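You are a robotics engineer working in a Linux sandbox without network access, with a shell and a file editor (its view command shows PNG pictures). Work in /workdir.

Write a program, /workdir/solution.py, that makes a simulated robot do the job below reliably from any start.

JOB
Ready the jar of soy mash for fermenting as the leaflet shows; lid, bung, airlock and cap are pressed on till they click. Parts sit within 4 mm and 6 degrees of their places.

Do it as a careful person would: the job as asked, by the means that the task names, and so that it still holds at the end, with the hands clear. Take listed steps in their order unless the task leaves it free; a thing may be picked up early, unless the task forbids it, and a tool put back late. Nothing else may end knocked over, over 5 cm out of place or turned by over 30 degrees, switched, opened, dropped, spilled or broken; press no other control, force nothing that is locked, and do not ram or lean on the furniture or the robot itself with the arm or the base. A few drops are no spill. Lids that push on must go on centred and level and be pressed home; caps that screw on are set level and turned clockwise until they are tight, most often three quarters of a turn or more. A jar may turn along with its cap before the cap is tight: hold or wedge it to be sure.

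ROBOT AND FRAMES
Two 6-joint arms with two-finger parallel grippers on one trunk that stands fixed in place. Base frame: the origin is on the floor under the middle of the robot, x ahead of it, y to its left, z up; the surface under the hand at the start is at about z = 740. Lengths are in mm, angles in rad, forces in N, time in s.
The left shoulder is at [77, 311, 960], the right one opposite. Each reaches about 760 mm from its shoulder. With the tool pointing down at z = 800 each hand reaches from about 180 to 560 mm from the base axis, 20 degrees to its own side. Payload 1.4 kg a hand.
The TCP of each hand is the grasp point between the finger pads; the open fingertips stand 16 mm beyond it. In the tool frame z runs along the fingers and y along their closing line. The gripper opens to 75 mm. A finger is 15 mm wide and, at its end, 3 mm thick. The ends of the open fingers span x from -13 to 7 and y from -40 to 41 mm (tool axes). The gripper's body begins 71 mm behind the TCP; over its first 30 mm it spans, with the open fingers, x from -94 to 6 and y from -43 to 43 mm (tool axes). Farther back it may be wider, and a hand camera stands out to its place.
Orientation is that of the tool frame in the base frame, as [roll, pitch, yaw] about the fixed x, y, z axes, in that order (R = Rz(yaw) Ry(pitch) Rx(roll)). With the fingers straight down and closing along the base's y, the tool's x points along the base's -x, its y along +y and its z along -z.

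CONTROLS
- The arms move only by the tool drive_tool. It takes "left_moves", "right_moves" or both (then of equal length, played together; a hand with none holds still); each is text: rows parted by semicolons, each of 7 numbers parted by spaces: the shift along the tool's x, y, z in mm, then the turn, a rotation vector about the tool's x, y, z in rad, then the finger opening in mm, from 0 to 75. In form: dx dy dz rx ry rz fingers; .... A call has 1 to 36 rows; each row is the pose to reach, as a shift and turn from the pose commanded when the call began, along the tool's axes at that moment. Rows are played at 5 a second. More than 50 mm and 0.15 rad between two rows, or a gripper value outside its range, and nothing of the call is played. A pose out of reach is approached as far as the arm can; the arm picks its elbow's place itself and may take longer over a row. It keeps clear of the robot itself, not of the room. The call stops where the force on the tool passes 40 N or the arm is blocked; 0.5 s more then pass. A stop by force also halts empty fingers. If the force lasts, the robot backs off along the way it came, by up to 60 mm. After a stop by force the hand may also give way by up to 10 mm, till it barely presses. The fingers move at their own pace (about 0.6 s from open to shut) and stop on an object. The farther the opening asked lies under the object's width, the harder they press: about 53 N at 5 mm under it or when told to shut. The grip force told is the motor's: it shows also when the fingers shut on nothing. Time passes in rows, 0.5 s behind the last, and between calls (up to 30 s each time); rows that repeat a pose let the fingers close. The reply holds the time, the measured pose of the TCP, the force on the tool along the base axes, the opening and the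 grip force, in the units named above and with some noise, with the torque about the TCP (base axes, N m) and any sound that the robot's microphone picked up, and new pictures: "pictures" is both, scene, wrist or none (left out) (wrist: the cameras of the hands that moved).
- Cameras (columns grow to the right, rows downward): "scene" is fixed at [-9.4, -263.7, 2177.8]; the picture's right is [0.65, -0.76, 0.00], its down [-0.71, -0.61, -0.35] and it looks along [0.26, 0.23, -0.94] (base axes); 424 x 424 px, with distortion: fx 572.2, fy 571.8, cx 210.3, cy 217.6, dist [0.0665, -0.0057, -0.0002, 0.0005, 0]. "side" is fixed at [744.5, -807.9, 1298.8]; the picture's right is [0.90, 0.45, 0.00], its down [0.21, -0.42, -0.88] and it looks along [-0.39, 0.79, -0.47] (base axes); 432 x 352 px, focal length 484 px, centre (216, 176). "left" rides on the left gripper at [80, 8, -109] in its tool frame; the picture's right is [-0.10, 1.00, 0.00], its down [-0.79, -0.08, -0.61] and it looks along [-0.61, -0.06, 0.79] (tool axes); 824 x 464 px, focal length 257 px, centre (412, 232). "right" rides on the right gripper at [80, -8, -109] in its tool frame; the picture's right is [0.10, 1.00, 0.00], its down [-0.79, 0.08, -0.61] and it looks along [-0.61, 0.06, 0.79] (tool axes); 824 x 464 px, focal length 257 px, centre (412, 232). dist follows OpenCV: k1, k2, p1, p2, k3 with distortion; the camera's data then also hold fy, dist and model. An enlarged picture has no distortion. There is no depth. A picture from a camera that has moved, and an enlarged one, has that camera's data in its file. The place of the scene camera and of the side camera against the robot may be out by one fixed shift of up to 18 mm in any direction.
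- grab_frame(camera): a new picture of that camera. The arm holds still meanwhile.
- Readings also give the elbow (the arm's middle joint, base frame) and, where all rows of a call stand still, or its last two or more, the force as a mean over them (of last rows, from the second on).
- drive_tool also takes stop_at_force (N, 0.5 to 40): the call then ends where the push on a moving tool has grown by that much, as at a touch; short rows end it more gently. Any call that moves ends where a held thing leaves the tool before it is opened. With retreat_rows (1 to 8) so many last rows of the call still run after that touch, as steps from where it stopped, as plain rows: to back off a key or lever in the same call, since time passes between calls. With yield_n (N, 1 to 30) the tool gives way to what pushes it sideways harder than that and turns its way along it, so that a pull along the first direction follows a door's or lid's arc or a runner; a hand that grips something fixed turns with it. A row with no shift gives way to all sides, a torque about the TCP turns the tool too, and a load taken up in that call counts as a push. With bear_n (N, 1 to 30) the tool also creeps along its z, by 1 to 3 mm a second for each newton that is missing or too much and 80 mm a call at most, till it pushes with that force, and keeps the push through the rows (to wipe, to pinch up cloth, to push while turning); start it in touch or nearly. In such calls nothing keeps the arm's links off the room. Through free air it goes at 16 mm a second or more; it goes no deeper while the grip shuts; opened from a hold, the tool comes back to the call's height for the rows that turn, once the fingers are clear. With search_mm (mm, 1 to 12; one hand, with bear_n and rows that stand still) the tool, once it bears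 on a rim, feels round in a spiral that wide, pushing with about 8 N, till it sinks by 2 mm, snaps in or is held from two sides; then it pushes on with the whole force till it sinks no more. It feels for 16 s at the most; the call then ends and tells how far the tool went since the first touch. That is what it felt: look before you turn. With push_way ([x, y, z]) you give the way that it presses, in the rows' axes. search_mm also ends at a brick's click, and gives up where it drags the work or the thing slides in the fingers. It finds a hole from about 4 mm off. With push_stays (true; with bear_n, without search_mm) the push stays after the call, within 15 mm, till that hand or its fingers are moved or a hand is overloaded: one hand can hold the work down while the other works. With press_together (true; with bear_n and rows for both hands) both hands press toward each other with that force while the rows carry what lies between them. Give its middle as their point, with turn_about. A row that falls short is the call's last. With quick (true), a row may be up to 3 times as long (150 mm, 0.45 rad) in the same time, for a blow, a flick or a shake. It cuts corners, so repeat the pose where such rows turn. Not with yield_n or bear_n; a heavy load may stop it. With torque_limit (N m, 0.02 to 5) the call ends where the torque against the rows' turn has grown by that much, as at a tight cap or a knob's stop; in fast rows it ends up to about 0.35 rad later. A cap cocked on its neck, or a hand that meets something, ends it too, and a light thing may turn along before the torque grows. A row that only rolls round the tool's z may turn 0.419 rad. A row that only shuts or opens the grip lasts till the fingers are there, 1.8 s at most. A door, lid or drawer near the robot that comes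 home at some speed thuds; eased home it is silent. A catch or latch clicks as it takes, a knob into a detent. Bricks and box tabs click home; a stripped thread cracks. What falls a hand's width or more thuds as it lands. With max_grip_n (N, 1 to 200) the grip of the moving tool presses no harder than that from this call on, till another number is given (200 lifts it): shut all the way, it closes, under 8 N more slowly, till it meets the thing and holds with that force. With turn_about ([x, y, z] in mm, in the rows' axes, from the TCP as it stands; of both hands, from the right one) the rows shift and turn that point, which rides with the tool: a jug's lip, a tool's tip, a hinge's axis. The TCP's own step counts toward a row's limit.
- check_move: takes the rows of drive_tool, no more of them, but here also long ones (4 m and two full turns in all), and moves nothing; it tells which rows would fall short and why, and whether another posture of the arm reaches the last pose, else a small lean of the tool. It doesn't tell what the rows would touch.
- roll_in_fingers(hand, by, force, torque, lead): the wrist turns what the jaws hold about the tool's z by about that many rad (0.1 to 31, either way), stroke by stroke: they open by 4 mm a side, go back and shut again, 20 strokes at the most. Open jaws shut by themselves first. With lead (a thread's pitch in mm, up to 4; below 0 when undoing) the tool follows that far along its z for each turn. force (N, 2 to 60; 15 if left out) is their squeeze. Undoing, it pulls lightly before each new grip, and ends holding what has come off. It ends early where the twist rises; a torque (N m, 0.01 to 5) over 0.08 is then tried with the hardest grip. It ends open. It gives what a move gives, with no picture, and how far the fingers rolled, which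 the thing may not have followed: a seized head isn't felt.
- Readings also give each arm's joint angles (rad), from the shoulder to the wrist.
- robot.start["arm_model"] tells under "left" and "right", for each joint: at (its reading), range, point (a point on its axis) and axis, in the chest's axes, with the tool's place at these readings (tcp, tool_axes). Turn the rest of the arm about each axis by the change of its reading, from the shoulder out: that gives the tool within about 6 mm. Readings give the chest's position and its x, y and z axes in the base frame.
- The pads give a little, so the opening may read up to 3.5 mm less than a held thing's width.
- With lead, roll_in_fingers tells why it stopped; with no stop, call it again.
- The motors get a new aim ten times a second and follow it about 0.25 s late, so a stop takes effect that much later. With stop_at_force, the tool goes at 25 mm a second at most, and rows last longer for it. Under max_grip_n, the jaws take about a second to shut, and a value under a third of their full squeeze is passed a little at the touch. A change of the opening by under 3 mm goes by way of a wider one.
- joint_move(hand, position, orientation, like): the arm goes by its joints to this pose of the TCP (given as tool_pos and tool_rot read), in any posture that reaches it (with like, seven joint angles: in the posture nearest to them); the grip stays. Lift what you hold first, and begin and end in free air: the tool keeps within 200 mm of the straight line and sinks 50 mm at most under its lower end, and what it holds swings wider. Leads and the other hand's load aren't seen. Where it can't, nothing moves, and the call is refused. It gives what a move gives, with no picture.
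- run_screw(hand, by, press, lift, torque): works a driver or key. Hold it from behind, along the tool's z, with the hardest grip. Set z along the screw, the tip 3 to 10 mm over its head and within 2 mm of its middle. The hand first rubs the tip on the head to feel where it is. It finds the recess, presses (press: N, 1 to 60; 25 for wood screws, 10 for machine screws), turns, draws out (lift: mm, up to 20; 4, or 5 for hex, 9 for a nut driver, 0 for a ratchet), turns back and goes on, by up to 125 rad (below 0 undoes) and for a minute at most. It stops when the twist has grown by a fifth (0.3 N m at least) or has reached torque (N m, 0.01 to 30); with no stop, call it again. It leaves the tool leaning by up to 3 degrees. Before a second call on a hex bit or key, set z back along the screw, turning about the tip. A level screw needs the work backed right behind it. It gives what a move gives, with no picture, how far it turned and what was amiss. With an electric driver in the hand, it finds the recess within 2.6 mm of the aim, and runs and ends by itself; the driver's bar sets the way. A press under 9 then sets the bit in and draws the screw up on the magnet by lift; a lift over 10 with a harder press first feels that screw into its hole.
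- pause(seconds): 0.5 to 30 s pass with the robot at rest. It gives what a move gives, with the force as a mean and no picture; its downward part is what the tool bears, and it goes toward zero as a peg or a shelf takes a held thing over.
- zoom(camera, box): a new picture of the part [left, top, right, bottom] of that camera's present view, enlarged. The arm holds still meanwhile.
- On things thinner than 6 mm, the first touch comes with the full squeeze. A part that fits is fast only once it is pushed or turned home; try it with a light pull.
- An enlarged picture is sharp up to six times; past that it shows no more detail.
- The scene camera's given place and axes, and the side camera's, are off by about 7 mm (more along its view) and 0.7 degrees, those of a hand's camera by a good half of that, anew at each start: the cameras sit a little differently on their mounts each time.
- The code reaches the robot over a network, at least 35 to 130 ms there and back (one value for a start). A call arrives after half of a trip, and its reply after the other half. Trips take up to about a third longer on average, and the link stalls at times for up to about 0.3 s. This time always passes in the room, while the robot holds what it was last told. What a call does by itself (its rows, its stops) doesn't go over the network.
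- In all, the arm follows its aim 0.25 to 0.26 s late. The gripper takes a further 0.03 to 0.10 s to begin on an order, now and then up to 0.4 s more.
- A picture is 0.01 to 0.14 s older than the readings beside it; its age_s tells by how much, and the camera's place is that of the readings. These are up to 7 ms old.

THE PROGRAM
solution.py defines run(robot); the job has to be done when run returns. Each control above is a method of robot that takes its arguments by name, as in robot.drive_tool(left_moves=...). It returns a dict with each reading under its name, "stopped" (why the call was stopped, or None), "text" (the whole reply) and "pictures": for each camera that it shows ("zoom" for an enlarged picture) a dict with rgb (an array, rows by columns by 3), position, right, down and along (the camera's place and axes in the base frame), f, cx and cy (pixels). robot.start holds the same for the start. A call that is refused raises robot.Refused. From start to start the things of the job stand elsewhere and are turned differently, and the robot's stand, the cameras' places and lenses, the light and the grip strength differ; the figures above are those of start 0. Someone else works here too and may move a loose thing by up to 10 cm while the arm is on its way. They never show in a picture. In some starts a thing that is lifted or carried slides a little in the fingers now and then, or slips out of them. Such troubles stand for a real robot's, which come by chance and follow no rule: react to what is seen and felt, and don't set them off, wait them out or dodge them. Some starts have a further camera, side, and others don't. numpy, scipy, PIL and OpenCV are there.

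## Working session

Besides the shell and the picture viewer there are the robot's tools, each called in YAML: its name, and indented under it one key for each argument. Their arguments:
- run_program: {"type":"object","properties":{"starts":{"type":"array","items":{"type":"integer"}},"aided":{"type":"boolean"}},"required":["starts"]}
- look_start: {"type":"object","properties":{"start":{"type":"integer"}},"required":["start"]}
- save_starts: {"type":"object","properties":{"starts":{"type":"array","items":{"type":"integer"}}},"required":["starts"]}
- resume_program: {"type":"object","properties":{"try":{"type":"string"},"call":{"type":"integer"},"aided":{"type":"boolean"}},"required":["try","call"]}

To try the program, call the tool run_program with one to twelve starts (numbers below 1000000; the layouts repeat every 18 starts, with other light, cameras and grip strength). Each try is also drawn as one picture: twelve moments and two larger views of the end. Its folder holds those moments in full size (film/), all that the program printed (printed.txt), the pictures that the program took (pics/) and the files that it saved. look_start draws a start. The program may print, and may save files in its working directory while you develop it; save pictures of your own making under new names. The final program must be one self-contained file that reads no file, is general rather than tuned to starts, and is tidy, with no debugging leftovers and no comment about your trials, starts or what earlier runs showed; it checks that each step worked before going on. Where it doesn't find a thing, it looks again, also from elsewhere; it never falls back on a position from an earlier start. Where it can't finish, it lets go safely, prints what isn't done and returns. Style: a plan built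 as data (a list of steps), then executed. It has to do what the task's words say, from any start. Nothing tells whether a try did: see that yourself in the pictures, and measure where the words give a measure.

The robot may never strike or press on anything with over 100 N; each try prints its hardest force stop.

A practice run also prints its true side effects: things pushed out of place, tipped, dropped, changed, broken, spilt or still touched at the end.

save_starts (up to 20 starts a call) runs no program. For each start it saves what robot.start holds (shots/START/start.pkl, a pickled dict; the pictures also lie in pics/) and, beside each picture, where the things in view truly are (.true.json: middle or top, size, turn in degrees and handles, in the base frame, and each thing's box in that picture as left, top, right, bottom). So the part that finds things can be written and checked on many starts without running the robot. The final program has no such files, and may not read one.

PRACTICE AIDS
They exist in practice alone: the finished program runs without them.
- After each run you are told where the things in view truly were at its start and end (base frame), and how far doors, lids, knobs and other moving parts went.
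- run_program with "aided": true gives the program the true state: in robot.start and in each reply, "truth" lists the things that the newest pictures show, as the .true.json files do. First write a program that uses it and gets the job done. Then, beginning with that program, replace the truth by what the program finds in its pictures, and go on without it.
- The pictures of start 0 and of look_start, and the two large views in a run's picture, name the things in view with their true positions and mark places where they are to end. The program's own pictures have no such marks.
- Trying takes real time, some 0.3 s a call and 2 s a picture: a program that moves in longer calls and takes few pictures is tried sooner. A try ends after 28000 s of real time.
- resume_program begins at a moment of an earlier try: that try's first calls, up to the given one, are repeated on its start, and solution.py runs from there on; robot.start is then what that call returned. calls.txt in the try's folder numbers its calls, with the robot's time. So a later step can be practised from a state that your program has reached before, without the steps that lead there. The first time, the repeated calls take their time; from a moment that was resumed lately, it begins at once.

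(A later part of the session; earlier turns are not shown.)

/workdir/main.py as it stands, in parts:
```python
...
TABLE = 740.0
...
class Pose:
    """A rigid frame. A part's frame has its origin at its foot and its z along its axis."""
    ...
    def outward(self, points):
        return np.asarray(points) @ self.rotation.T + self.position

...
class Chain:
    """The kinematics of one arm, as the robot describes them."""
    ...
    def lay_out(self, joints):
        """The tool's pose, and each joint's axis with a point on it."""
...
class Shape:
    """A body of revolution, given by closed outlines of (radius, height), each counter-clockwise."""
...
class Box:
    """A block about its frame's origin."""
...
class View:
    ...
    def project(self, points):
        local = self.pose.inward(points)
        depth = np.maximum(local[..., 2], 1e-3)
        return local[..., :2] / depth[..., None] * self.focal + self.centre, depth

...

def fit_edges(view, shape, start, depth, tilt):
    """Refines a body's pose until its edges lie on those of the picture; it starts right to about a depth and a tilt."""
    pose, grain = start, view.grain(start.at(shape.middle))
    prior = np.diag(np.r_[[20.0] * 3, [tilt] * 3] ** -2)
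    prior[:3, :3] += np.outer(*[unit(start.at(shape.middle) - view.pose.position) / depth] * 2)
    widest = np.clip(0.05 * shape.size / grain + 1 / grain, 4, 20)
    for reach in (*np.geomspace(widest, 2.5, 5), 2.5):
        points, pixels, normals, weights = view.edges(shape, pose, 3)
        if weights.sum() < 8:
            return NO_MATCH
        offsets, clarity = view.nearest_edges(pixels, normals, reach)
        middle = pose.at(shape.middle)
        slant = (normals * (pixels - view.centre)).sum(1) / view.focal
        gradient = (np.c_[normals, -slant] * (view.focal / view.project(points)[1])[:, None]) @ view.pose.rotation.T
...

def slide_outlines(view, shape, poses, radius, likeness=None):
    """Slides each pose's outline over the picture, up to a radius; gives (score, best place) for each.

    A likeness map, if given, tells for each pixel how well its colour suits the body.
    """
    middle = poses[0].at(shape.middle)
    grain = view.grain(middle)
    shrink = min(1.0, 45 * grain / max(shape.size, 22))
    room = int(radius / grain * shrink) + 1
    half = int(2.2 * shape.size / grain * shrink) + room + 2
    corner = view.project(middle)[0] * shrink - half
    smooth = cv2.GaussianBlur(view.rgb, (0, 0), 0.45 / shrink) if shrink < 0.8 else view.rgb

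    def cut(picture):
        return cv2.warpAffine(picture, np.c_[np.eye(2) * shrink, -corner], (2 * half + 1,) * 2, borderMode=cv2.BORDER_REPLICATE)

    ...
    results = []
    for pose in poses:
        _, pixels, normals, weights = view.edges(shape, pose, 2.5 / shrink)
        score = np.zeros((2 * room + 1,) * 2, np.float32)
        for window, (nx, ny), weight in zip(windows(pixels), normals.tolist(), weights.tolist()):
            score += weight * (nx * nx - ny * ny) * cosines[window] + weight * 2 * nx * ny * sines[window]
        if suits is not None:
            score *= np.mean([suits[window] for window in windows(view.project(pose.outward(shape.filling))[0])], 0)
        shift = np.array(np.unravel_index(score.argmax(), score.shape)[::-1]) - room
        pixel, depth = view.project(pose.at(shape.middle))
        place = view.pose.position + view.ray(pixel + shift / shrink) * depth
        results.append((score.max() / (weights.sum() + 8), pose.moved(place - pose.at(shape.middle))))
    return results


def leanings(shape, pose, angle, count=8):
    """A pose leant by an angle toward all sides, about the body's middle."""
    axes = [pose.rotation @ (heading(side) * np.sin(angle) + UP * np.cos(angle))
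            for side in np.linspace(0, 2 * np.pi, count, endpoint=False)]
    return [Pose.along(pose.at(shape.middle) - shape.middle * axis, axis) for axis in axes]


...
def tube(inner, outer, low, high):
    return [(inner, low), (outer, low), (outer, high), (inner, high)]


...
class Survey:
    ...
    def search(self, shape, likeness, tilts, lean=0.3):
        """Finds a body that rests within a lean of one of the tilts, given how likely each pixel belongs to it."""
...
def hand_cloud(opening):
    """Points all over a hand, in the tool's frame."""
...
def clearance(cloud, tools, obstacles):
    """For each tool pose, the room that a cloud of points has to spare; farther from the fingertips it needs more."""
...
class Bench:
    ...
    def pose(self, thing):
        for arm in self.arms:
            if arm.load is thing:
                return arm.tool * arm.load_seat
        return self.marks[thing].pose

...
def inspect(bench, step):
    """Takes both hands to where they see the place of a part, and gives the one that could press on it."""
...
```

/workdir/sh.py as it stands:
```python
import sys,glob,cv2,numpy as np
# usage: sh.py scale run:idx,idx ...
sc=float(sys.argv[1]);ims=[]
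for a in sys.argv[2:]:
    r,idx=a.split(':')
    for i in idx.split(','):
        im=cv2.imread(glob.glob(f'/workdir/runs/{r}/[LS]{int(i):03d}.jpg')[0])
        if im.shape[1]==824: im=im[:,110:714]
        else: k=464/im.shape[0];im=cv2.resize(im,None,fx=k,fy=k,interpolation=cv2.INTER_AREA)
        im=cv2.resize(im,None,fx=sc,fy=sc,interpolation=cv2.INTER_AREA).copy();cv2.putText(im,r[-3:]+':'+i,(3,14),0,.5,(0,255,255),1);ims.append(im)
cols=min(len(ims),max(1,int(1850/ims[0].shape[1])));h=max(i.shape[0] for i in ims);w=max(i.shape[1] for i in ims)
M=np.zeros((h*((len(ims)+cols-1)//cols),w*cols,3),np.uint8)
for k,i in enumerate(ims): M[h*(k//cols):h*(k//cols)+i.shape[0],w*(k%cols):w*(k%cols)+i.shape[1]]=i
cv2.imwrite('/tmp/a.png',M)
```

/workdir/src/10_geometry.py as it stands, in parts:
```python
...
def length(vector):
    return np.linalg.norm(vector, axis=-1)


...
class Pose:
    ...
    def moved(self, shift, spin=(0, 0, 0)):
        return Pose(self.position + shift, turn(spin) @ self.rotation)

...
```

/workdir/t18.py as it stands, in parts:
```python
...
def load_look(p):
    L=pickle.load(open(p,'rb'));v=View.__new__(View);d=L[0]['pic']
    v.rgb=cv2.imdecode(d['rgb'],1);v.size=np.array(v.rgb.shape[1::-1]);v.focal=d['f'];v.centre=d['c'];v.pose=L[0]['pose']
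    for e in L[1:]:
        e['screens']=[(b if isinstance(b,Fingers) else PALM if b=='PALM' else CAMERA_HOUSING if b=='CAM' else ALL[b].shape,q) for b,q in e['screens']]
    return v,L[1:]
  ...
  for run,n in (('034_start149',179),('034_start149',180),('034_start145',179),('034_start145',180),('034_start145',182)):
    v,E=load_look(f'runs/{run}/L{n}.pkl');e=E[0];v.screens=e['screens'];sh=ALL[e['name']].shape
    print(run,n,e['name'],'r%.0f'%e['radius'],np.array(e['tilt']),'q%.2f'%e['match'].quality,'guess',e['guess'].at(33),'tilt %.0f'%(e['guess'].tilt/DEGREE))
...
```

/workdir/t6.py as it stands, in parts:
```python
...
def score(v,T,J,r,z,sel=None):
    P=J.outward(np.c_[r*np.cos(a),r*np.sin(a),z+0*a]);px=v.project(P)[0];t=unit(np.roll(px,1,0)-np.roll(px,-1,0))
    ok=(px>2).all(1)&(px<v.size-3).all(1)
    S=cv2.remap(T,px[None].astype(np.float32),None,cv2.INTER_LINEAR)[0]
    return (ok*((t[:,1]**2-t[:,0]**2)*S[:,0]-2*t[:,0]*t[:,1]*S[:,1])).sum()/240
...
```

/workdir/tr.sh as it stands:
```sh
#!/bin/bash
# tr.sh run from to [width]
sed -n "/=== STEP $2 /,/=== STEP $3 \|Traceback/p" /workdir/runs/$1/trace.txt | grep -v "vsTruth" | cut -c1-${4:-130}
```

View /workdir/start0/pics/000_scene.png

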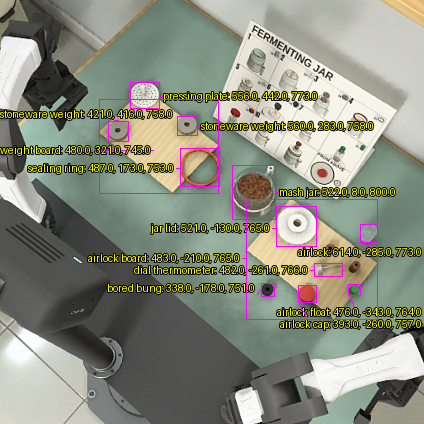

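```bash
cd /workdir && cat > t20.py <<'EOF'
import pickle,re,collections,numpy as np
from main import *
np.set_printoptions(precision=0,suppress=True,linewidth=200)
out,model,chest=pickle.load(open('runs/035_start154/probe.pkl','rb'))
ch={s:Chain({'arm_model':model,'chest position':chest},s) for s in('left','right')}
free=[];hit=[]
for side,path,t in out:
    m=re.search(r'row (\d+)',t);r=int(m.group(1)) if m else 99
    if m and 'body' not in t: continue
    for i,q in enumerate(path):
        if i<4 or i>=r: continue
        tool,_,pts=ch[side].lay_out(q)
        P=np.vstack([tool.outward([[85,0,-117],[0,0,0],[-44,0,-90],[-44,0,-170]]),pts[[5,4,3,2]]])*[1,1 if side=='left' else -1,1]
        (hit if i==r-1 else free).append(P)
free=np.array(free);hit=np.array(hit)
for P in hit[np.argsort(hit[:,0,1])][::2]: print('cam',P[0],'tcp',P[1],'palm',P[2],P[3],'j4',P[6],'el',P[7])
import cv2
img=np.full((2*420,2*900,3),255,np.uint8)
for k,(a,b,oa,ob) in enumerate(((0,2,0,1150),(1,0,300,400))):
  for S,c,r in ((free,(160,160,160),1),(hit,(0,0,255),3)):
    for P in S:
        p=P[0]
        if p[0]<330: cv2.circle(img,(int(2*(p[a]+oa))+k*600,int(2*(ob-p[b]))),r,c,-1)
cv2.imwrite('/tmp/a.png',img)
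EOF
python3 t20.py
```

```text
cam [ 111. -242.  875.] tcp [ 205. -189.  780.] palm [ 225. -177.  877.] [ 210. -186.  955.] j4 [ 212. -189. 1026.] el [ 138.   49. 1064.]
cam [ 146. -180.  742.] tcp [ 288. -173.  769.] palm [ 225. -176.  847.] [ 153. -179.  881.] j4 [ 152. -157.  950.] el [ 110.   52. 1085.]
cam [ 168. -137.  853.] tcp [ 306. -136.  811.] palm [ 287. -145.  908.] [ 239. -151.  972.] j4 [ 235. -137. 1042.] el [ 146.   86. 1119.]
cam [ 166. -134.  831.] tcp [ 294. -201.  827.] palm [ 251. -187.  916.] [ 193. -161.  965.] j4 [ 182. -116. 1019.] el [ 120.   96. 1141.]
cam [ 169. -129.  861.] tcp [ 306. -142.  816.] palm [ 288. -148.  915.] [ 241. -148.  979.] j4 [ 235. -130. 1047.] el [ 145.   92. 1127.]
cam [ 177. -120.  796.] tcp [317. -83. 798.] palm [ 274. -110.  884.] [ 213. -135.  930.] j4 [ 217. -137. 1002.] el [ 140.   77. 1110.]
cam [ 107. -112.  885.] tcp [212. -32. 825.] palm [207. -35. 925.] [176. -59. 994.] j4 [ 182.  -71. 1064.] el [ 112.  142. 1180.]
cam [ 234. -103.  856.] tcp [ 217. -219.  771.] palm [ 215. -233.  870.] [ 219. -208.  946.] j4 [ 212. -190. 1014.] el [ 139.   47. 1059.]
cam [ 44. -99. 868.] tcp [ 183. -139.  878.] palm [ 132. -125.  963.] [  67. -106. 1006.] j4 [  69.  -75. 1071.] el [  64.  148. 1189.]
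cam [158. -81. 942.] tcp [ 190. -196.  861.] palm [ 193. -206.  961.] [ 186. -180. 1036.] j4 [ 179. -157. 1102.] el [ 116.   86. 1130.]
cam [161. -73. 856.] tcp [295. -44. 811.] palm [281. -58. 909.] [236. -74. 973.] j4 [ 236.  -68. 1044.] el [ 140.  132. 1165.]
cam [102. -65. 867.] tcp [238. -27. 840.] palm [213. -45. 935.] [161. -65. 993.] j4 [ 166.  -71. 1064.] el [ 105.  143. 1182.]
cam [155. -54. 868.] tcp [ 257. -126.  796.] palm [ 260. -128.  896.] [ 234. -109.  969.] j4 [ 225.  -86. 1035.] el [ 138.  118. 1155.]
cam [224. -40. 816.] tcp [ 220. -180.  783.] palm [ 221. -155.  880.] [ 222. -103.  940.] j4 [205. -63. 996.] el [ 133.  118. 1156.]
cam [132. -24. 870.] tcp [256. -34. 797.] palm [260. -36. 897.] [229. -35. 970.] j4 [ 223.  -21. 1039.] el [ 130.  162. 1187.]
cam [129.   3. 869.] tcp [262.  11. 813.] palm [253.  -3. 912.] [212. -13. 980.] j4 [ 209.   -3. 1050.] el [ 119.  180. 1198.]
cam [171.  11. 842.] tcp [313.  12. 811.] palm [285. -10. 905.] [232. -22. 963.] j4 [ 225.   -6. 1032.] el [ 132.  168. 1190.]
cam [127.  37. 918.] tcp [205. 109. 820.] palm [225. 126. 916.] [213. 116. 995.] j4 [ 214.  116. 1065.] el [  88.  267. 1223.]
cam [167.  61. 803.] tcp [250. -57. 792.] palm [226. -25. 884.] [190.  24. 936.] j4 [167.  72. 982.] el [ 114.  185. 1201.]
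cam [176.  68. 793.] tcp [308.   9. 807.] palm [257.  30. 890.] [194.  57. 931.] j4 [168. 108. 974.] el [ 118.  197. 1205.]
cam [154.  81. 866.] tcp [290. 103. 821.] palm [275.  83. 918.] [230.  67. 982.] j4 [ 222.   81. 1052.] el [ 109.  234. 1217.]
cam [159.  95. 864.] tcp [278. 148. 800.] palm [281. 130. 898.] [251. 107. 968.] j4 [ 248.  112. 1039.] el [ 121.  239. 1216.]
cam [166. 125. 862.] tcp [300. 142. 810.] palm [289. 139. 910.] [245. 133. 977.] j4 [ 226.  152. 1042.] el [  95.  269. 1223.]
cam [158. 142. 865.] tcp [287. 106. 811.] palm [274. 101. 911.] [232. 109. 978.] j4 [ 212.  133. 1041.] el [  94.  263. 1222.]
cam [176. 164. 819.] tcp [288.  82. 779.] palm [271.  94. 877.] [232. 122. 940.] j4 [202. 153. 996.] el [ 117.  241. 1216.]
cam [263. 191. 869.] tcp [209.  63. 830.] palm [217.  83. 928.] [237. 129. 991.] j4 [ 221.  141. 1059.] el [  85.  276. 1223.]
cam [233. 209. 889.] tcp [224. 111. 784.] palm [219.  79. 879.] [218.  89. 958.] j4 [ 213.   95. 1028.] el [ 112.  230. 1215.]
cam [156. 215. 867.] tcp [260. 316. 865.] palm [229. 282. 954.] [ 184.  237. 1002.] j4 [ 159.  252. 1068.] el [ -40.  348. 1189.]
cam [121. 220. 869.] tcp [257. 202. 822.] palm [241. 204. 921.] [196. 210. 986.] j4 [ 165.  231. 1046.] el [   4.  337. 1209.]
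cam [162. 228. 866.] tcp [269. 161. 795.] palm [271. 159. 895.] [243. 177. 968.] j4 [ 218.  194. 1032.] el [  82.  285. 1224.]
cam [194. 240. 848.] tcp [231. 109. 799.] palm [227. 123. 898.] [215. 166. 964.] j4 [ 188.  188. 1026.] el [  70.  291. 1224.]
cam [110. 247. 988.] tcp [227. 163. 972.] palm [ 195.  181. 1065.] [ 146.  214. 1119.] j4 [ 110.  250. 1167.] el [ -67.  427. 1133.]
cam [119. 267. 992.] tcp [252. 278. 936.] palm [ 244.  274. 1035.] [ 203.  269. 1104.] j4 [ 169.  276. 1165.] el [ -77.  330. 1169.]
cam [120. 278. 888.] tcp [215. 213. 800.] palm [229. 204. 899.] [209. 217. 976.] j4 [ 192.  227. 1043.] el [  34.  315. 1219.]
cam [136. 303. 927.] tcp [274. 315. 883.] palm [256. 314. 982.] [ 208.  309. 1046.] j4 [ 166.  307. 1103.] el [ -75.  291. 1173.]
cam [242. 316. 874.] tcp [201. 178. 861.] palm [214. 215. 953.] [ 233.  272. 1006.] j4 [ 243.  267. 1077.] el [  39.  304. 1221.]
cam [ 96. 404. 861.] tcp [213. 319. 850.] palm [184. 348. 942.] [137. 387. 993.] j4 [ 135.  381. 1065.] el [ -14.  221. 1190.]
```

```bash
cd /workdir && cat > t20.py <<'EOF'
import pickle,re,collections,numpy as np
from main import *
np.set_printoptions(precision=0,suppress=True,linewidth=200)
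out,model,chest=pickle.load(open('runs/035_start154/probe.pkl','rb'))
ch={s:Chain({'arm_model':model,'chest position':chest},s) for s in('left','right')}
free=[];hit=[];hq=[]
for side,path,t in out:
    m=re.search(r'row (\d+)',t);r=int(m.group(1)) if m else 99
    if m and 'body' not in t: continue
    for i,q in enumerate(path):
        if i<4 or i>=r: continue
        tool=ch[side].lay_out(q)[0]
        if tool.position[0]<400: (hit if i==r-1 else free).append(tool)
cloud=hand_cloud(75)
for X,Z,R,H in ((150,854,55,270),(155,850,62,270),(160,855,62,270),(160,850,66,265),(165,860,66,275)):
    obs=[(Box(2*X,960,2*(Z-740)),Pose([0,0,740]))]+[(Shape(tube(0,R,0,H)),Pose([60,y,TABLE])) for y in(300,-300)]
    gh=clearance(cloud,hit,obs);gf=clearance(cloud,free,obs);g0=clearance(cloud,free,[])
    print(X,Z,R,H,'hits missed',(gh>0).sum(),'of',len(gh),np.sort(gh)[-8:],'free refused',((gf<0)&(g0>0)).sum(),'of',len(gf),np.percentile(gh,[10,50,90]))
for t,g in zip(hit,gh):
    if g>0: print(t.position,t.axis*100,g)
EOF
python3 t20.py
```

```text
150 854 55 270 hits missed 19 of 73 [ 5.  5.  6.  6.  6.  7.  7. 12.] free refused 69 of 11721 [-19.  -8.   5.]
155 850 62 270 hits missed 16 of 73 [ 3.  3.  3.  4.  4.  4.  5. 13.] free refused 89 of 11721 [-20.  -9.   3.]
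160 855 62 270 hits missed 2 of 73 [-3. -3. -3. -2. -2. -2.  0.  8.] free refused 124 of 11721 [-23. -13.  -3.]
160 850 66 265 hits missed 3 of 73 [-2. -2. -1. -1. -0.  0.  1.  8.] free refused 115 of 11721 [-23. -11.  -2.]
165 860 66 275 hits missed 1 of 73 [-8. -8. -8. -7. -7. -7. -5.  3.] free refused 211 of 11721 [-27. -18.  -8.]
[247. 148. 802.] [  -2.    5. -100.] 2.5287085871236457
```

```bash
cd /workdir && ./tr.sh 034_start149 9 10 170 | cut -c1-170 | head -70; ./tr.sh 034_start145 9 10 170 | cut -c1-170 | head -70
```

```text
[658 1565] === STEP 9 thermometer real 3466 cpu 657
[658 1565] plan thermometer right STAGE c18.1 h60 ph66 [ 646. -394.  766.] az28 p22 -> [ 308. -184.  766.] az-150 p24
[661 1595] look L177 r mometer q0.87 d[-0.  -0.9 -6.1]
[661 1595] plan thermometer right STAGE c18.4 h60 ph60 [ 646. -392.  771.] az25 p18 -> [ 308. -184.  765.] az-150 p30
[663 1608] look L178 r mometer q0.87 d[ 0.5 -0.2 -1.9]
[665 1616] settle n=0 [-0.9 -0.3 -1.1 -0.   0.2  0.1]
[666 1618] fingers 0 -> 30.5 tool [ 647.5 -390.9  769.6] F [ 0.4 -0.6  0.3]
[667 1620] comes_loose True [-1.5 -0.1 11. ]
[674 1653] fingers 50 -> 50.5 tool [ 307.5 -183.4  770.8] F [-0.8 -0.3 -0.1]
[676 1656] fingers 75 -> 74.4 tool [ 308.7 -182.7  810.4] F [-1.9 -0.7 -0.7]
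[676 1656] plan thermometer left final c8.4 h60 ph54 [ 308. -181.  769.] az-130 p39 -> [577.  34. 864.] az-72 p54
[680 1682] look L179 l mometer q0.69 d[-5.6  3.9 -4.9]
[680 1682] plan thermometer left final c8.6 h60 ph54 [ 303. -178.  764.] az-130 p39 -> [577.  34. 864.] az-72 p54
[682 1692] look L180 l mometer q0.65 d[ 0.  -0.9  0.2]
[696 1715] settle n=12 [-2.1  1.5 -4.7  0.9 -1.4 -0.6]
[697 1716] fingers 0 -> 30.4 tool [ 305.5 -179.8  770.1] F [ 2.2 -1.4 -0.4]
[698 1718] comes_loose True [-0.8  1.4 10.9]
[703 1741] look L181 l mometer q0.90 d[-3.7  2.  -0.3]; sleeve q0.87 d[ 0.2 -0.2 -0.8]; lid q0.87; !bung q0.78; float q0.74
[703 1741]        sleeve 
[704 1741] look L182 r mometer q0.83 d[-0.1  0.1  0.5]; sleeve q0.62 d[ 1.6 24.6  0.1]; lid q0.84; !bung q0.78
[704 1741]    held-vs-entry [ -0.1 -25.2  20.4   0.4  -0.7]
[713 1765] settle n=7 [-0.4 -0.2 -0.8 -0.7  0.2  0. ]
[714 1765] look L183 l mometer q0.97 d[-0.7  0.5 -2.5]; !sleeve q0.40 d[0.5 1.4 0. ]; jar q0.80; lid q0.88; !bung q0.49
[715 1765] look L184 r mometer q0.85 d[-0.3  3.6  2.3]; sleeve q0.53 d[-2.1 -6.2 -0. ]; !bung q0.67
[715 1765]    held-vs-entry [ 1.1  9.2  3.6 -0.5  0. ]
[720 1780] settle n=4 [-0.5 -0.1 -1.4  0.5  0.2  0.5]
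[721 1780] look L185 l mometer q0.93 d[-0.3 -0.5 -0.7]; sleeve q0.59 d[-2.9 -9.3  1.9]; jar q0.84; lid q0.91; !bung q0.53
[721 1780]        sleeve 
[722 1780] look L186 r mometer q0.85 d[ 0.3 -1.7  0.1]; sleeve q0.54 d[ 0.1 -2.  -1.6]; lid q0.84; !bung q0.68
[722 1780]    held-vs-entry [ 3.   9.1  3.5  1.1 -0.1]
[727 1795] settle n=4 [-0.2  0.2  0.7  0.7  0.2  0.4]
[728 1795] look L187 l mometer q0.89 d[-0.2  0.1 -0.5]; sleeve q0.93 d[ 0.5 -0.6  0.4]; jar q0.86; lid q0.88; bung q0.68
[728 1795]        sleeve 
[729 1795] look L188 r mometer q0.82 d[ 0.2 -0.3  0.5]; sleeve q0.55 d[ 0.  -0.6 -0.7]; lid q0.83; !bung q0.67
[729 1795]    held-vs-entry [-0.3  0.7  2.6 -0.8 -0.1]
[732 1810] settle n=3 [ 0.   0.3 -0.4  1.2  0.2  0.2]
[733 1810] look L189 l mometer q0.94 d[-0.2  0.2 -0.6]; sleeve q0.94 d[ 0.5 -0.9  0.6]; jar q0.86; lid q0.88; bung q0.68
[733 1810]        sleeve 
[734 1810] look L190 r mometer q0.73 d[ 0.3 -0.8  0.5]; sleeve q0.55 d[-0.2  0.1 -0.9]; lid q0.84; !bung q0.67
[734 1810]    held-vs-entry [-0.3 -0.2  3.6 -1.5 -0.3]
[735 1820] dip 8.0 moved [ 0.8  0.  -2.4] F [-6.9  2.1  1.9]
[736 1822] dip 8.0 moved [ 0.9 -1.   0.2] F [-3.8  0.7  1.2]
[737 1824] dip 8.0 moved [ 0.5 -0.8 -0. ] F [-4.4  1.8  1.6]
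[737 1824] lower False vs seat [ 2.5 -2.1 55.4 -1.7 -0.9] F [-4.4  1.8  1.6]
[738 1826] comes_loose True [ 0.8  0.3 12.4]
[740 1827] look L191 l mometer q0.92 d[ 1.   1.3 -0.8]; sleeve q0.91 d[ 0.3 -1.1  0.6]; jar q0.80; lid q0.89; bung q0.78
[740 1827]        sleeve 
[741 1827] look L192 r mometer q0.80 d[0.1 0.1 0.5]; sleeve q0.58 d[ 6.2 25.7  0.1]; lid q0.86; !bung q0.69
[741 1827]    held-vs-entry [ -3.9 -21.6  10.5   0.1  -0.5]
[743 1841] settle n=1 [-0.3 -0.2  1.4 -0.6  0.1 -0.2]
[744 1841] look L193 l mometer q0.94 d[-0.9 -0.3 -0.4]; !sleeve q0.37 d[ 0.  -0.1  0. ]; jar q0.78; lid q0.92; bung q0.58
[745 1841] look L194 r mometer q0.84 d[0.  0.3 0.4]; sleeve q0.48 d[-0.7 -1.8  0. ]; lid q0.79; !bung q0.65
[745 1841]    held-vs-entry [0.  2.1 1.6 0.7 0.1]
[750 1856] settle n=5 [ 0.3  0.2 -0.  -0.1  0.1  0.5]
[751 1856] look L195 l mometer q0.93 d[ 0.1 -0.  -0.1]; !sleeve q0.37 d[-0.  -0.1 -0. ]; jar q0.79; lid q0.92; !bung q0.78
[752 1856] look L196 r mometer q0.81 d[-0.2  0.3  0.3]; sleeve q0.51 d[0.6 0.9 0. ]; lid q0.70; !bung q0.67
[752 1856]    held-vs-entry [-0.9 -0.7  3.1  0.3 -0. ]
[754 1868] settle n=2 [-0.2  0.3 -0.5 -0.2  0.2  0.1]
[755 1868] look L197 l mometer q0.95 d[-0.3 -0.3 -0.2]; !sleeve q0.47 d[-0.  -0.1 -0. ]; jar q0.79; lid q0.91; bung q0.67
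[756 1868] look L198 r mometer q0.83 d[ 0.4 -0.8  0.3]; sleeve q0.50 d[-0.4 -0.7  0. ]; lid q0.79; !bung q0.66
[756 1868]    held-vs-entry [ 0.7 -0.7  3.5 -0.1 -0.2]
[766 1893] settle n=10 [-0.3  0.  -0.2 -0.   0.1 -0.1]
[767 1893] look L199 l mometer q0.94 d[ 0.   0.2 -0.3]; !sleeve q0.40 d[-0.  -0.1 -0. ]; jar q0.79; lid q0.89; !bung q0.78
[768 1893] look L200 r mometer q0.86 d[-0.1  0.6  0.6]; sleeve q0.51 d[-0.1 -0.3 -0. ]; !bung q0.67
[768 1893]    held-vs-entry [ 0.3  1.1  3.4  0.1 -0.2]
[770 1907] settle n=2 [ 0.3 -0.1 -0.7  0.1  0.1  0.3]
[771 1907] look L201 l mometer q0.92 d[-0.2 -0.1 -0.7]; !sleeve q0.34 d[-0.  -0.1 -0. ]; jar q0.80; lid q0.91; bung q0.67
[772 1907] look L202 r mometer q0.89 d[ 0.2 -0.2  0.4]; sleeve q0.53 d[-0.2 -0.5 -0. ]; lid q0.77; !bung q0.67
[772 1907]    held-vs-entry [-0.2  0.4  3.4 -0.1  0. ]
[773 1921] dip 8.0 moved [ -2.1  -0.3 -10.9] F [-2.1  0.5 -0.5]
[643 1428] === STEP 9 thermometer real 3214 cpu 589
[643 1428] plan thermometer right STAGE c9.6 h28 ph-132 [ 273. -198.  787.] az-26 p48 -> [ 280. -267.  764.] az-90 p42
[645 1472] CALL drive_tool None ["right hand out of reach, approached as far as the arm can: row 10 (row 10: the arm would meet the robot's body; short by 12.0 mm and 0.0
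[645 1472] SETBACK the right arm did not get there (out of reach)
[662 1490] survey S176 missing []
[662 1490] === STEP 9 thermometer real 3372 cpu 648
[662 1490] plan thermometer right STAGE c9.7 h28 ph-132 [ 273. -199.  787.] az-24 p48 -> [ 280. -267.  764.] az-90 p42
[663 1528] CALL drive_tool None ["right hand out of reach, approached as far as the arm can: row 33 (row 33: the arm would meet the robot's body; short by 8.0 mm and 0.05
[663 1528] SETBACK the right arm did not get there (out of reach)
[680 1542] survey S177 missing []
[680 1542] === STEP 9 thermometer real 3480 cpu 695
[680 1542] plan thermometer right STAGE c9.6 h28 ph-132 [ 278. -208.  787.] az77 p48 -> [ 280. -267.  764.] az-90 p42
[682 1580] look L178 r mometer q0.94 d[0.3 0.2 0.3]
[685 1589] settle n=1 [0.4 0.6 0.7 0.  0.1 0. ]
[686 1590] fingers 0 -> 3.5 tool [ 277.8 -209.   786.3] F [ 0.4 -0.9 -0.4]
[687 1592] comes_loose True [-0.2  0.6 16.4]
[692 1607] fingers 24 -> 23.6 tool [ 280.8 -265.   765.5] F [-0.1  0.2  1.2]
[694 1610] fingers 75 -> 75.0 tool [ 280.9 -265.4  790.5] F [ 0.1 -0.7 -0.5]
[694 1610] plan thermometer right final c1.9 h60 ph48 [ 281. -312.  764.] az90 p42 -> [ 523. -118.  865.] az60 p48
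[697 1626] look L179 r mometer q0.54 d[-0.1 -2.2 -9.5]
[697 1626] plan thermometer right final c3.9 h60 ph54 [ 279. -314.  756.] az90 p36 -> [ 523. -118.  865.] az60 p54
[699 1638] look L180 r mometer q0.49 d[ 0.3 -0.2 -1.6]
[713 1660] settle n=12 [ 0.1 -1.8 -4.2 -2.2  0.3  0.5]
[714 1661] fingers 0 -> 30.1 tool [ 280.  -312.6  758.4] F [-0.9  0.3 -0.2]
[715 1663] comes_loose True [-0.7  0.4 15.8]
[716 1665] CALL drive_tool stopped in row 7 (right hand): the held thing left the tool; the commanded pose is now the measured one ['stopped in row 7 (right hand): the he
[716 1665] SETBACK the right arm did not get there (stopped in row 7 (right hand): the held thing left the tool; the commanded pose is now the measured one)
[718 1668] fingers 0 -> 0.4 tool [ 279.3 -311.8  799. ] F [ 0.2 -1.   0. ]
[719 1669] fingers 8 -> 8.1 tool [ 279.3 -311.9  799. ] F [-0.4  0.5 -0.3]
[721 1671] fingers 75 -> 75.3 tool [ 280.3 -312.4  809. ] F [ 0.  -1.  -0.7]
[735 1678] survey S181 missing []
[735 1678] === STEP 9 thermometer real 3717 cpu 768
[735 1678] plan thermometer right final c1.7 h60 ph42 [ 259. -296.  763.] az72 p41 -> [ 523. -117.  866.] az60 p42
[737 1701] look L182 r mometer q0.74 d[-1.2 -3.2 -7.4]
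[737 1701] plan thermometer right final c2.0 h60 ph42 [ 258. -297.  762.] az67 p37 -> [ 523. -118.  866.] az60 p42
[739 1711] look L183 r mometer q0.81 d[-0.4 -0.5 -0.2]
[742 1719] settle n=1 [-0.1  0.5  0.4 -0.2 -0.3  0. ]
[743 1721] fingers 0 -> 30.7 tool [ 257.7 -298.4  761. ] F [ 0.2 -0.6 -0.5]
[744 1723] comes_loose True [-1.2  1.1 16.2]
[750 1745] look L184 r mometer q0.91 d[-1.8 -0.6  3. ]; sleeve q0.91 d[-0.1 -0.1  0.3]; jar q0.78; lid q0.86
[750 1745]        sleeve 
[751 1745] look L185 l mometer q0.92 d[-0.6 -1.2  1.2]; sleeve q0.92 d[ 0.1  0.4 -0.6]; jar q0.83; gh post q0.91; ow post q0.79
[751 1745]    held-vs-entry [-1.  -3.3 29.4  1.8 -0.4]
[756 1767] settle n=3 [-0.   0.2 -0.9 -0.4  0.  -0.1]
[757 1767] look L186 r mometer q0.89 d[-0.6  0.5 -0.1]; sleeve q0.87 d[-0.  -0.3 -0.1]; jar q0.70
[757 1767]        sleeve 
[758 1767] look L187 l mometer q0.92 d[0.1 0.3 0.2]; sleeve q0.88 d[-0.1  0.1  0. ]
[758 1767]    held-vs-entry [-0.5  0.8  4.1  0.5  0.2]
[767 1786] settle n=9 [-0.5  0.1 -1.1 -0.1  0.   0.2]
[768 1786] look L188 r mometer q0.85 d[-0.  -0.3 -0.7]; sleeve q0.87 d[-0. -0. -0.]; jar q0.67
[768 1786]        sleeve 
[769 1786] look L189 l mometer q0.88 d[-0.1 -0.1  0.4]; sleeve q0.88 d[-0.   0.1  0. ]
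[769 1786]    held-vs-entry [ 0.4 -0.6  3.8  0.1  0.1]
[770 1796] settle n=1 [ 0.2  0.1 -0.6 -0.3 -0.1 -0.2]
[771 1796] look L190 r mometer q0.89 d[-0.1  0.1 -0. ]; sleeve q0.87 d[ 0.  -0.1 -0.1]; jar q0.70
[771 1796]        sleeve 
[772 1796] look L191 l mometer q0.89 d[0.  0.3 0.2]; sleeve q0.88 d[-0.1  0.1  0. ]
[772 1796]    held-vs-entry [-0.3  0.3  3.9  0.4  0.1]
[773 1808] dip 8.0 moved [-0.5 -0.  -7.5] F [-1.5  0.   0.4]
[774 1812] lower True vs seat [-0.  -1.   8.3  0.2  0.3] F [ 1.9  0.5 -0.5]
[775 1813] fingers 39 -> 38.5 tool [ 525.3 -115.1  833.7] F [-0.1  0.4  0.3]
[777 1817] fingers 75 -> 75.0 tool [ 524.4 -115.1  891.8] F [-0.1 -0.4 -0.8]
[778 1817] look L192 l mometer q0.87 d[ 0.1 -0.6  1.3]; sleeve q0.89 d[ 0.  0. -0.]
[779 1817] look L193 r mometer q0.90 d[-0.5 -0.3 -0.1]; sleeve q0.97 d[ 0.  -0.  -0.1]; jar q0.61
[779 1817]        sleeve 
[779 1817] CHECK thermometer () True [-0.4 -1.   1.3 -0.3  0.5]
[782 1841] END real 4020 cpu 836
```

```bash
cd /workdir && python3 sh.py 0.75 034_start145:178,179,182,183 034_start149:177,179,180,182
```

```text
(no output)
```

View /tmp/a.png

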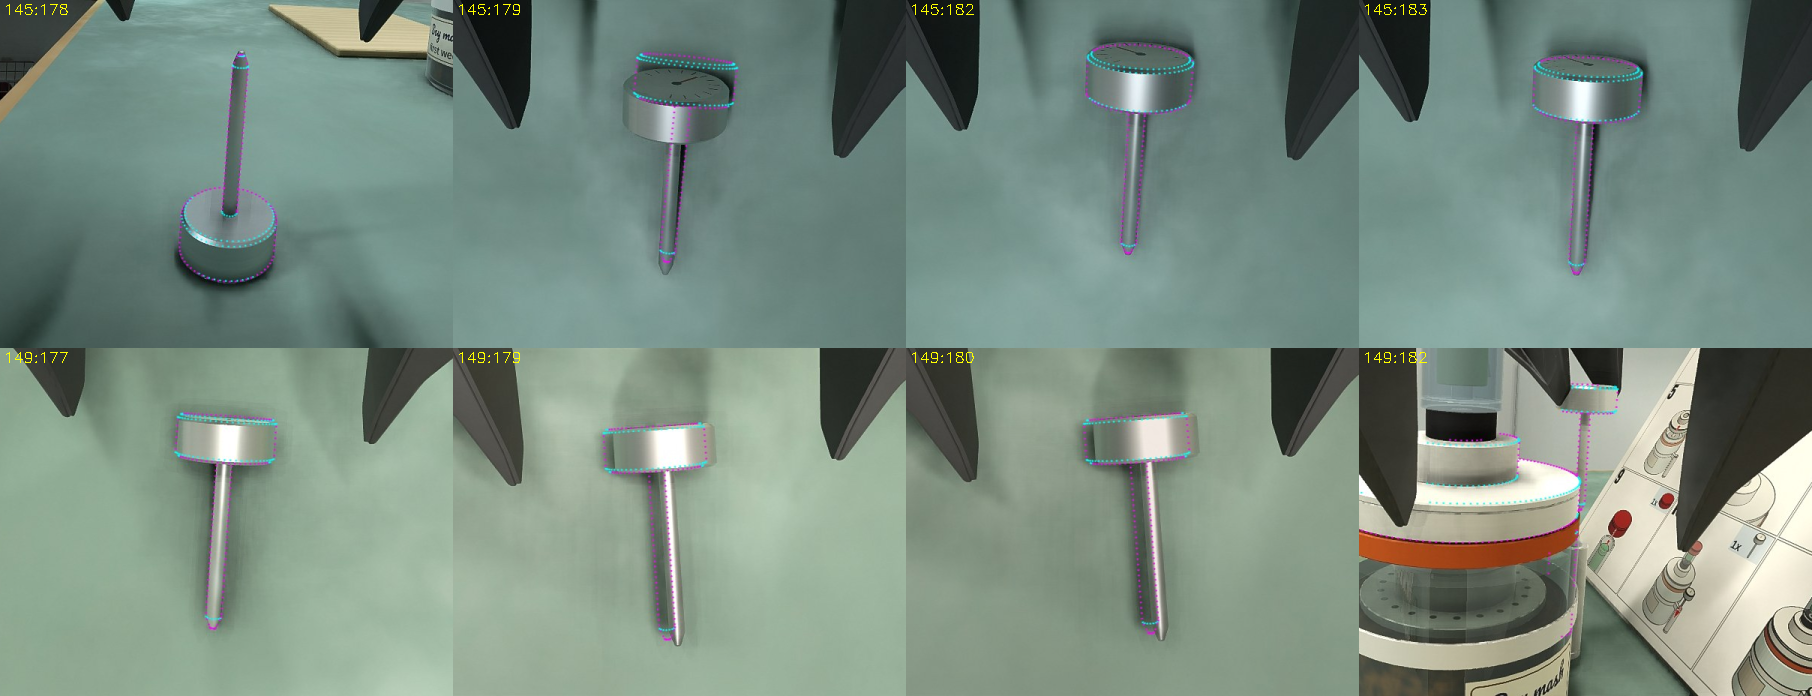

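```bash
cd /workdir && cat > t21.py <<'EOF'
# benchmark set: wanted things of recorded looks
from t18 import *
import re
def cases(runs,pred):
    for run in runs:
        for l in open(f'runs/{run}/trace.txt'):
            m=re.search(r'look L(\d+) (.) (.*)',l)
            if not m: continue
            items=m.group(3).split('; ');w=[i for i,s in enumerate(items) if ' d[' in s]
            for i in w:
                if pred(items[i],len(w),int(m.group(1))): yield run,int(m.group(1)),i
RUNS=['034_start%d'%s for s in(144,145,149,151,152,154)]
if __name__=='__main__':
    C=list(cases(RUNS,lambda s,n,k:n==1));print(len(C))
    for run,n,i in C:
        v,E=load_look(f'runs/{run}/L{n:03d}.pkl');e=E[i]
        if e['match'].quality<0.8: print(run[-3:],n,e['name'],'%.2f'%e['match'].quality,'r%.0f'%e['radius'],np.array(e['tilt']).round(2),end=' | ')
EOF
python3 t21.py; cat ld.py | head -40
```

```text
145
144 45 sealing ring 0.69 r15 [3.79 0.03] | 144 54 lid 0.80 r16 [3.86 0.01] | 144 122 cap 0.80 r15 [3.76 0.01] | 144 139 cap 0.80 r15 [3.74 0.01] | 145 33 sealing ring 0.76 r15 [3.82 0.  ] | 145 42 lid 0.80 r16 [3.85 0.  ] | 145 51 bung 0.80 r15 [3.81 0.01] | 145 110 cap 0.80 r15 [3.75 0.01] | 145 179 thermometer 0.54 r28 [8.08 0.15] | 145 180 thermometer 0.49 r21 [6.12 0.01] | 145 182 thermometer 0.74 r24 [6.27 0.08] | 149 179 thermometer 0.69 r28 [8.07 0.15] | 149 180 thermometer 0.65 r20 [5.86 0.07] | 149 203 thermometer 0.79 r14 [4.08 0.06] | 149 204 thermometer 0.45 r14 [3.13 0.01] | 149 205 thermometer 0.50 r25 [6.46 0.06] | 151 63 sealing ring 0.80 r15 [3.8 0. ] | 151 122 cap 0.79 r15 [3.78 0.  ] | 151 171 cap 0.55 r24 [6.81 0.13] | 151 200 cap 0.36 r26 [5.59 0.01] | 151 226 cap 0.44 r24 [6.65 0.02] | 152 43 sealing ring 0.79 r16 [3.89 0.01] | 152 135 cap 0.19 r27 [4.91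 0.01] | 154 53 sealing ring 0.72 r15 [3.8 0. ] | 154 82 airlock 0.75 r16 [3.84 0.01] | 154 104 cap 0.80 r16 [4.05 0.07] | import os
os.environ['OMP_NUM_THREADS']='1'
import pickle,glob,sys,time,numpy as np,cv2
from PIL import Image
np.set_printoptions(precision=2,suppress=True,linewidth=170)
def log(run): return pickle.load(open(glob.glob(f'/workdir/runs/{run}*/log.pkl')[0],'rb'))
def sheet(ims,out='/tmp/a.png',cols=2,scale=1,rot=True):
    ims=[cv2.resize(np.ascontiguousarray(i[::-1,::-1] if rot else i),None,fx=scale,fy=scale,interpolation=cv2.INTER_AREA if scale<1 else cv2.INTER_CUBIC) for i in ims]
    h=max(i.shape[0] for i in ims);w=max(i.shape[1] for i in ims)
    M=np.zeros((h*((len(ims)+cols-1)//cols),w*cols,3),np.uint8)
    for k,i in enumerate(ims): M[h*(k//cols):h*(k//cols)+i.shape[0],w*(k%cols):w*(k%cols)+i.shape[1]]=i
    Image.fromarray(M).save(out)
def draw(view,pairs,img=None,col=(255,0,255),sp=5):
    img=view.rgb.copy() if img is None else img
    for shape,pose in pairs:
        _,px,_,w=view.edges(shape,pose,sp)
        for p,ww in zip(px,w): cv2.circle(img,tuple(np.round(p*16).astype(int).tolist()),10,col if ww>.3 else (0,255,255),-1,cv2.LINE_AA,4)
    return img
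def crop(view,img,point,half,size=300):
    c=view.project(np.asarray(point,float))[0];h=half/view.grain(np.asarray(point,float));k=size/2/h
    return cv2.warpAffine(img,np.array([[k,0,size/2-k*c[0]],[0,k,size/2-k*c[1]]]),(size,size),flags=cv2.INTER_CUBIC)
from main import *
TH={'mash jar':JAR,'pressing plate':PLATE,'stoneware weight':WEIGHTS[0],'sealing ring':RING,'jar lid':LID,'bored bung':BUNG,'airlock':AIRLOCK,'airlock float':FLOAT,'airlock cap':CAP,'dial thermometer':THERMOMETER}
SH={k:v.shape for k,v in TH.items()}
def rough(t):
    c=np.array(t['centre'],float);sh=SH[t['name']]
    if t['name']=='mash jar': return Pose(np.r_[(c-16.5*heading(t['yaw']*DEGREE))[:2],740])
    if t['tilt']>170: return Pose.along(c+UP*sh.height/2,-UP)
    return Pose(c-UP*sh.height/2)
```

```bash
cd /workdir && cp -r src old/src_0300 && cat > t22.py <<'EOF'
from t21 import *
import inspect
src=inspect.getsource(main.slide_outlines)
src=src.replace('likeness=None):','likeness=None,peaks=1,RES=45):').replace('45 * grain','RES * grain')
i=src.index('        shift = np.array(np.unravel');j=src.index('    return results')
src=src[:i]+'''        tops = np.argwhere(score == cv2.dilate(score, np.ones((5, 5), np.uint8)))
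        pixel, depth = view.project(pose.at(shape.middle))
        for row, column in tops[np.argsort(-score[tuple(tops.T)])[:peaks]]:
            place = view.pose.position + view.ray(pixel + np.array([column - room, row - room]) / shrink) * depth
            results.append((score[row, column] / (weights.sum() + 8), pose.moved(place - pose.at(shape.middle))))
'''+src[j:]
exec(src,main.__dict__)
src=inspect.getsource(main.fit_edges).replace('depth, tilt):','depth, tilt, K=1):').replace('widest = np.clip(0.05','widest = np.clip(K*0.05').replace('+ 1 / grain, 4','+ K / grain, 4')
exec(src,main.__dict__)
def hyps(view,shape,guess,depth,tilt):
    outward = guess.at(shape.middle) - view.pose.position
    depths = int(min(2.5 * depth / length(outward), 0.16) / 0.04)
    poses = [guess]
    for ring in range(1, min(int(tilt / (3.5 * DEGREE)), 3) + 1):
        poses += leanings(shape, guess, ring * 8 * DEGREE, 6 * ring)
    return [pose.moved(outward * 0.04 * k) for pose in poses for k in sorted(range(-depths, depths + 1), key=abs)]
for run,n in (('034_start145',179),('034_start145',180),('034_start145',182),('034_start149',179),('034_start149',180)):
    v,E=load_look(f'runs/{run}/L{n}.pkl');e=E[0];v.screens=e['screens'];sh=ALL[e['name']].shape
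    d,t=e['tilt'];t=max(t,.15);H=hyps(v,sh,e['guess'],d,t)
    for RES in(45,70):
      t0=time.time();R=sorted(main.slide_outlines(v,sh,H,e['radius'],None,3,RES),key=lambda r:-r[0]);t1=time.time()-t0
      print(run[-3:],n,len(H),'RES',RES,'%.1fs'%t1,'scores',np.array([r[0] for r in R[:14]]))
      for K in(1,.5):
        print('    K',K,np.array([main.fit_edges(v,sh,p,d,t,K).quality for _,p in R[:14]]))
EOF
python3 t22.py
```

```text
145 179 95 RES 45 2.3s scores [0.56 0.55 0.53 0.53 0.53 0.52 0.52 0.51 0.51 0.5  0.5  0.49 0.49 0.49]
    K 1 [0.44 0.44 0.54 0.53 0.55 0.44 0.49 0.5  0.51 0.56 0.5  0.56 0.83 0.56]
    K 0.5 [0.65 0.47 0.5  0.49 0.53 0.43 0.5  0.45 0.47 0.54 0.5  0.51 0.45 0.35]
145 179 95 RES 70 3.2s scores [0.62 0.6  0.58 0.58 0.56 0.55 0.55 0.54 0.54 0.52 0.51 0.51 0.51 0.5 ]
    K 1 [0.44 0.55 0.83 0.57 0.53 0.55 0.54 0.53 0.52 0.53 0.53 0.54 0.51 0.56]
    K 0.5 [0.51 0.55 0.63 0.55 0.5  0.55 0.54 0.53 0.52 0.57 0.44 0.51 0.51 0.54]
145 180 95 RES 45 2.0s scores [0.52 0.52 0.5  0.5  0.49 0.49 0.48 0.48 0.48 0.47 0.47 0.47 0.47 0.46]
    K 1 [0.47 0.56 0.45 0.86 0.38 0.5  0.47 0.48 0.55 0.53 0.55 0.55 0.47 0.64]
    K 0.5 [0.52 0.56 0.46 0.86 0.4  0.47 0.36 0.46 0.54 0.54 0.54 0.56 0.48 0.49]
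145 180 95 RES 70 3.0s scores [0.57 0.55 0.55 0.55 0.55 0.54 0.54 0.54 0.53 0.53 0.52 0.52 0.52 0.51]
    K 1 [0.54 0.47 0.57 0.56 0.5  0.54 0.59 0.38 0.47 0.46 0.43 0.86 0.51 0.48]
    K 0.5 [0.57 0.47 0.57 0.56 0.5  0.56 0.55 0.44 0.45 0.52 0.46 0.86 0.52 0.49]
145 182 95 RES 45 2.4s scores [0.6  0.56 0.56 0.56 0.54 0.53 0.53 0.52 0.51 0.5  0.49 0.49 0.48 0.48]
    K 1 [0.73 0.54 0.51 0.74 0.74 0.46 0.49 0.63 0.44 0.4  0.5  0.56 0.38 0.47]
    K 0.5 [0.54 0.47 0.52 0.45 0.52 0.5  0.49 0.63 0.5  0.43 0.51 0.54 0.4  0.46]
145 182 95 RES 70 2.8s scores [0.61 0.6  0.58 0.57 0.56 0.54 0.53 0.52 0.52 0.51 0.5  0.5  0.49 0.49]
    K 1 [0.43 0.73 0.47 0.52 0.48 0.64 0.43 0.49 0.62 0.47 0.5  0.74 0.6  0.32]
    K 0.5 [0.48 0.54 0.46 0.55 0.49 0.64 0.5  0.5  0.63 0.46 0.5  0.58 0.5  0.39]
149 179 95 RES 45 2.0s scores [0.66 0.65 0.64 0.61 0.6  0.6  0.58 0.57 0.57 0.56 0.56 0.54 0.54 0.54]
    K 1 [0.67 0.69 0.64 0.68 0.62 0.64 0.63 0.64 0.59 0.64 0.51 0.57 0.68 0.64]
    K 0.5 [0.57 0.52 0.55 0.55 0.63 0.48 0.93 0.48 0.92 0.92 0.93 0.53 0.48 0.61]
149 179 95 RES 70 3.4s scores [0.71 0.7  0.68 0.64 0.64 0.63 0.63 0.61 0.59 0.57 0.57 0.57 0.56 0.56]
    K 1 [0.68 0.68 0.64 0.92 0.64 0.92 0.63 0.68 0.64 0.5  0.63 0.59 0.68 0.57]
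    K 0.5 [0.68 0.54 0.65 0.93 0.93 0.92 0.63 0.49 0.52 0.51 0.48 0.53 0.49 0.81]
149 180 95 RES 45 2.3s scores [0.66 0.64 0.62 0.61 0.6  0.6  0.59 0.57 0.57 0.56 0.56 0.56 0.55 0.54]
    K 1 [0.62 0.63 0.62 0.62 0.65 0.46 0.61 0.94 0.93 0.58 0.66 0.94 0.61 0.42]
    K 0.5 [0.58 0.57 0.57 0.55 0.62 0.56 0.56 0.94 0.93 0.54 0.93 0.94 0.57 0.39]
149 180 95 RES 70 2.7s scores [0.68 0.67 0.65 0.63 0.62 0.61 0.61 0.61 0.61 0.6  0.59 0.58 0.57 0.57]
    K 1 [0.63 0.62 0.65 0.62 0.93 0.63 0.65 0.46 0.94 0.62 0.58 0.6  0.48 0.77]
    K 0.5 [0.55 0.58 0.58 0.57 0.93 0.93 0.48 0.56 0.94 0.43 0.61 0.51 0.54 0.94]
```

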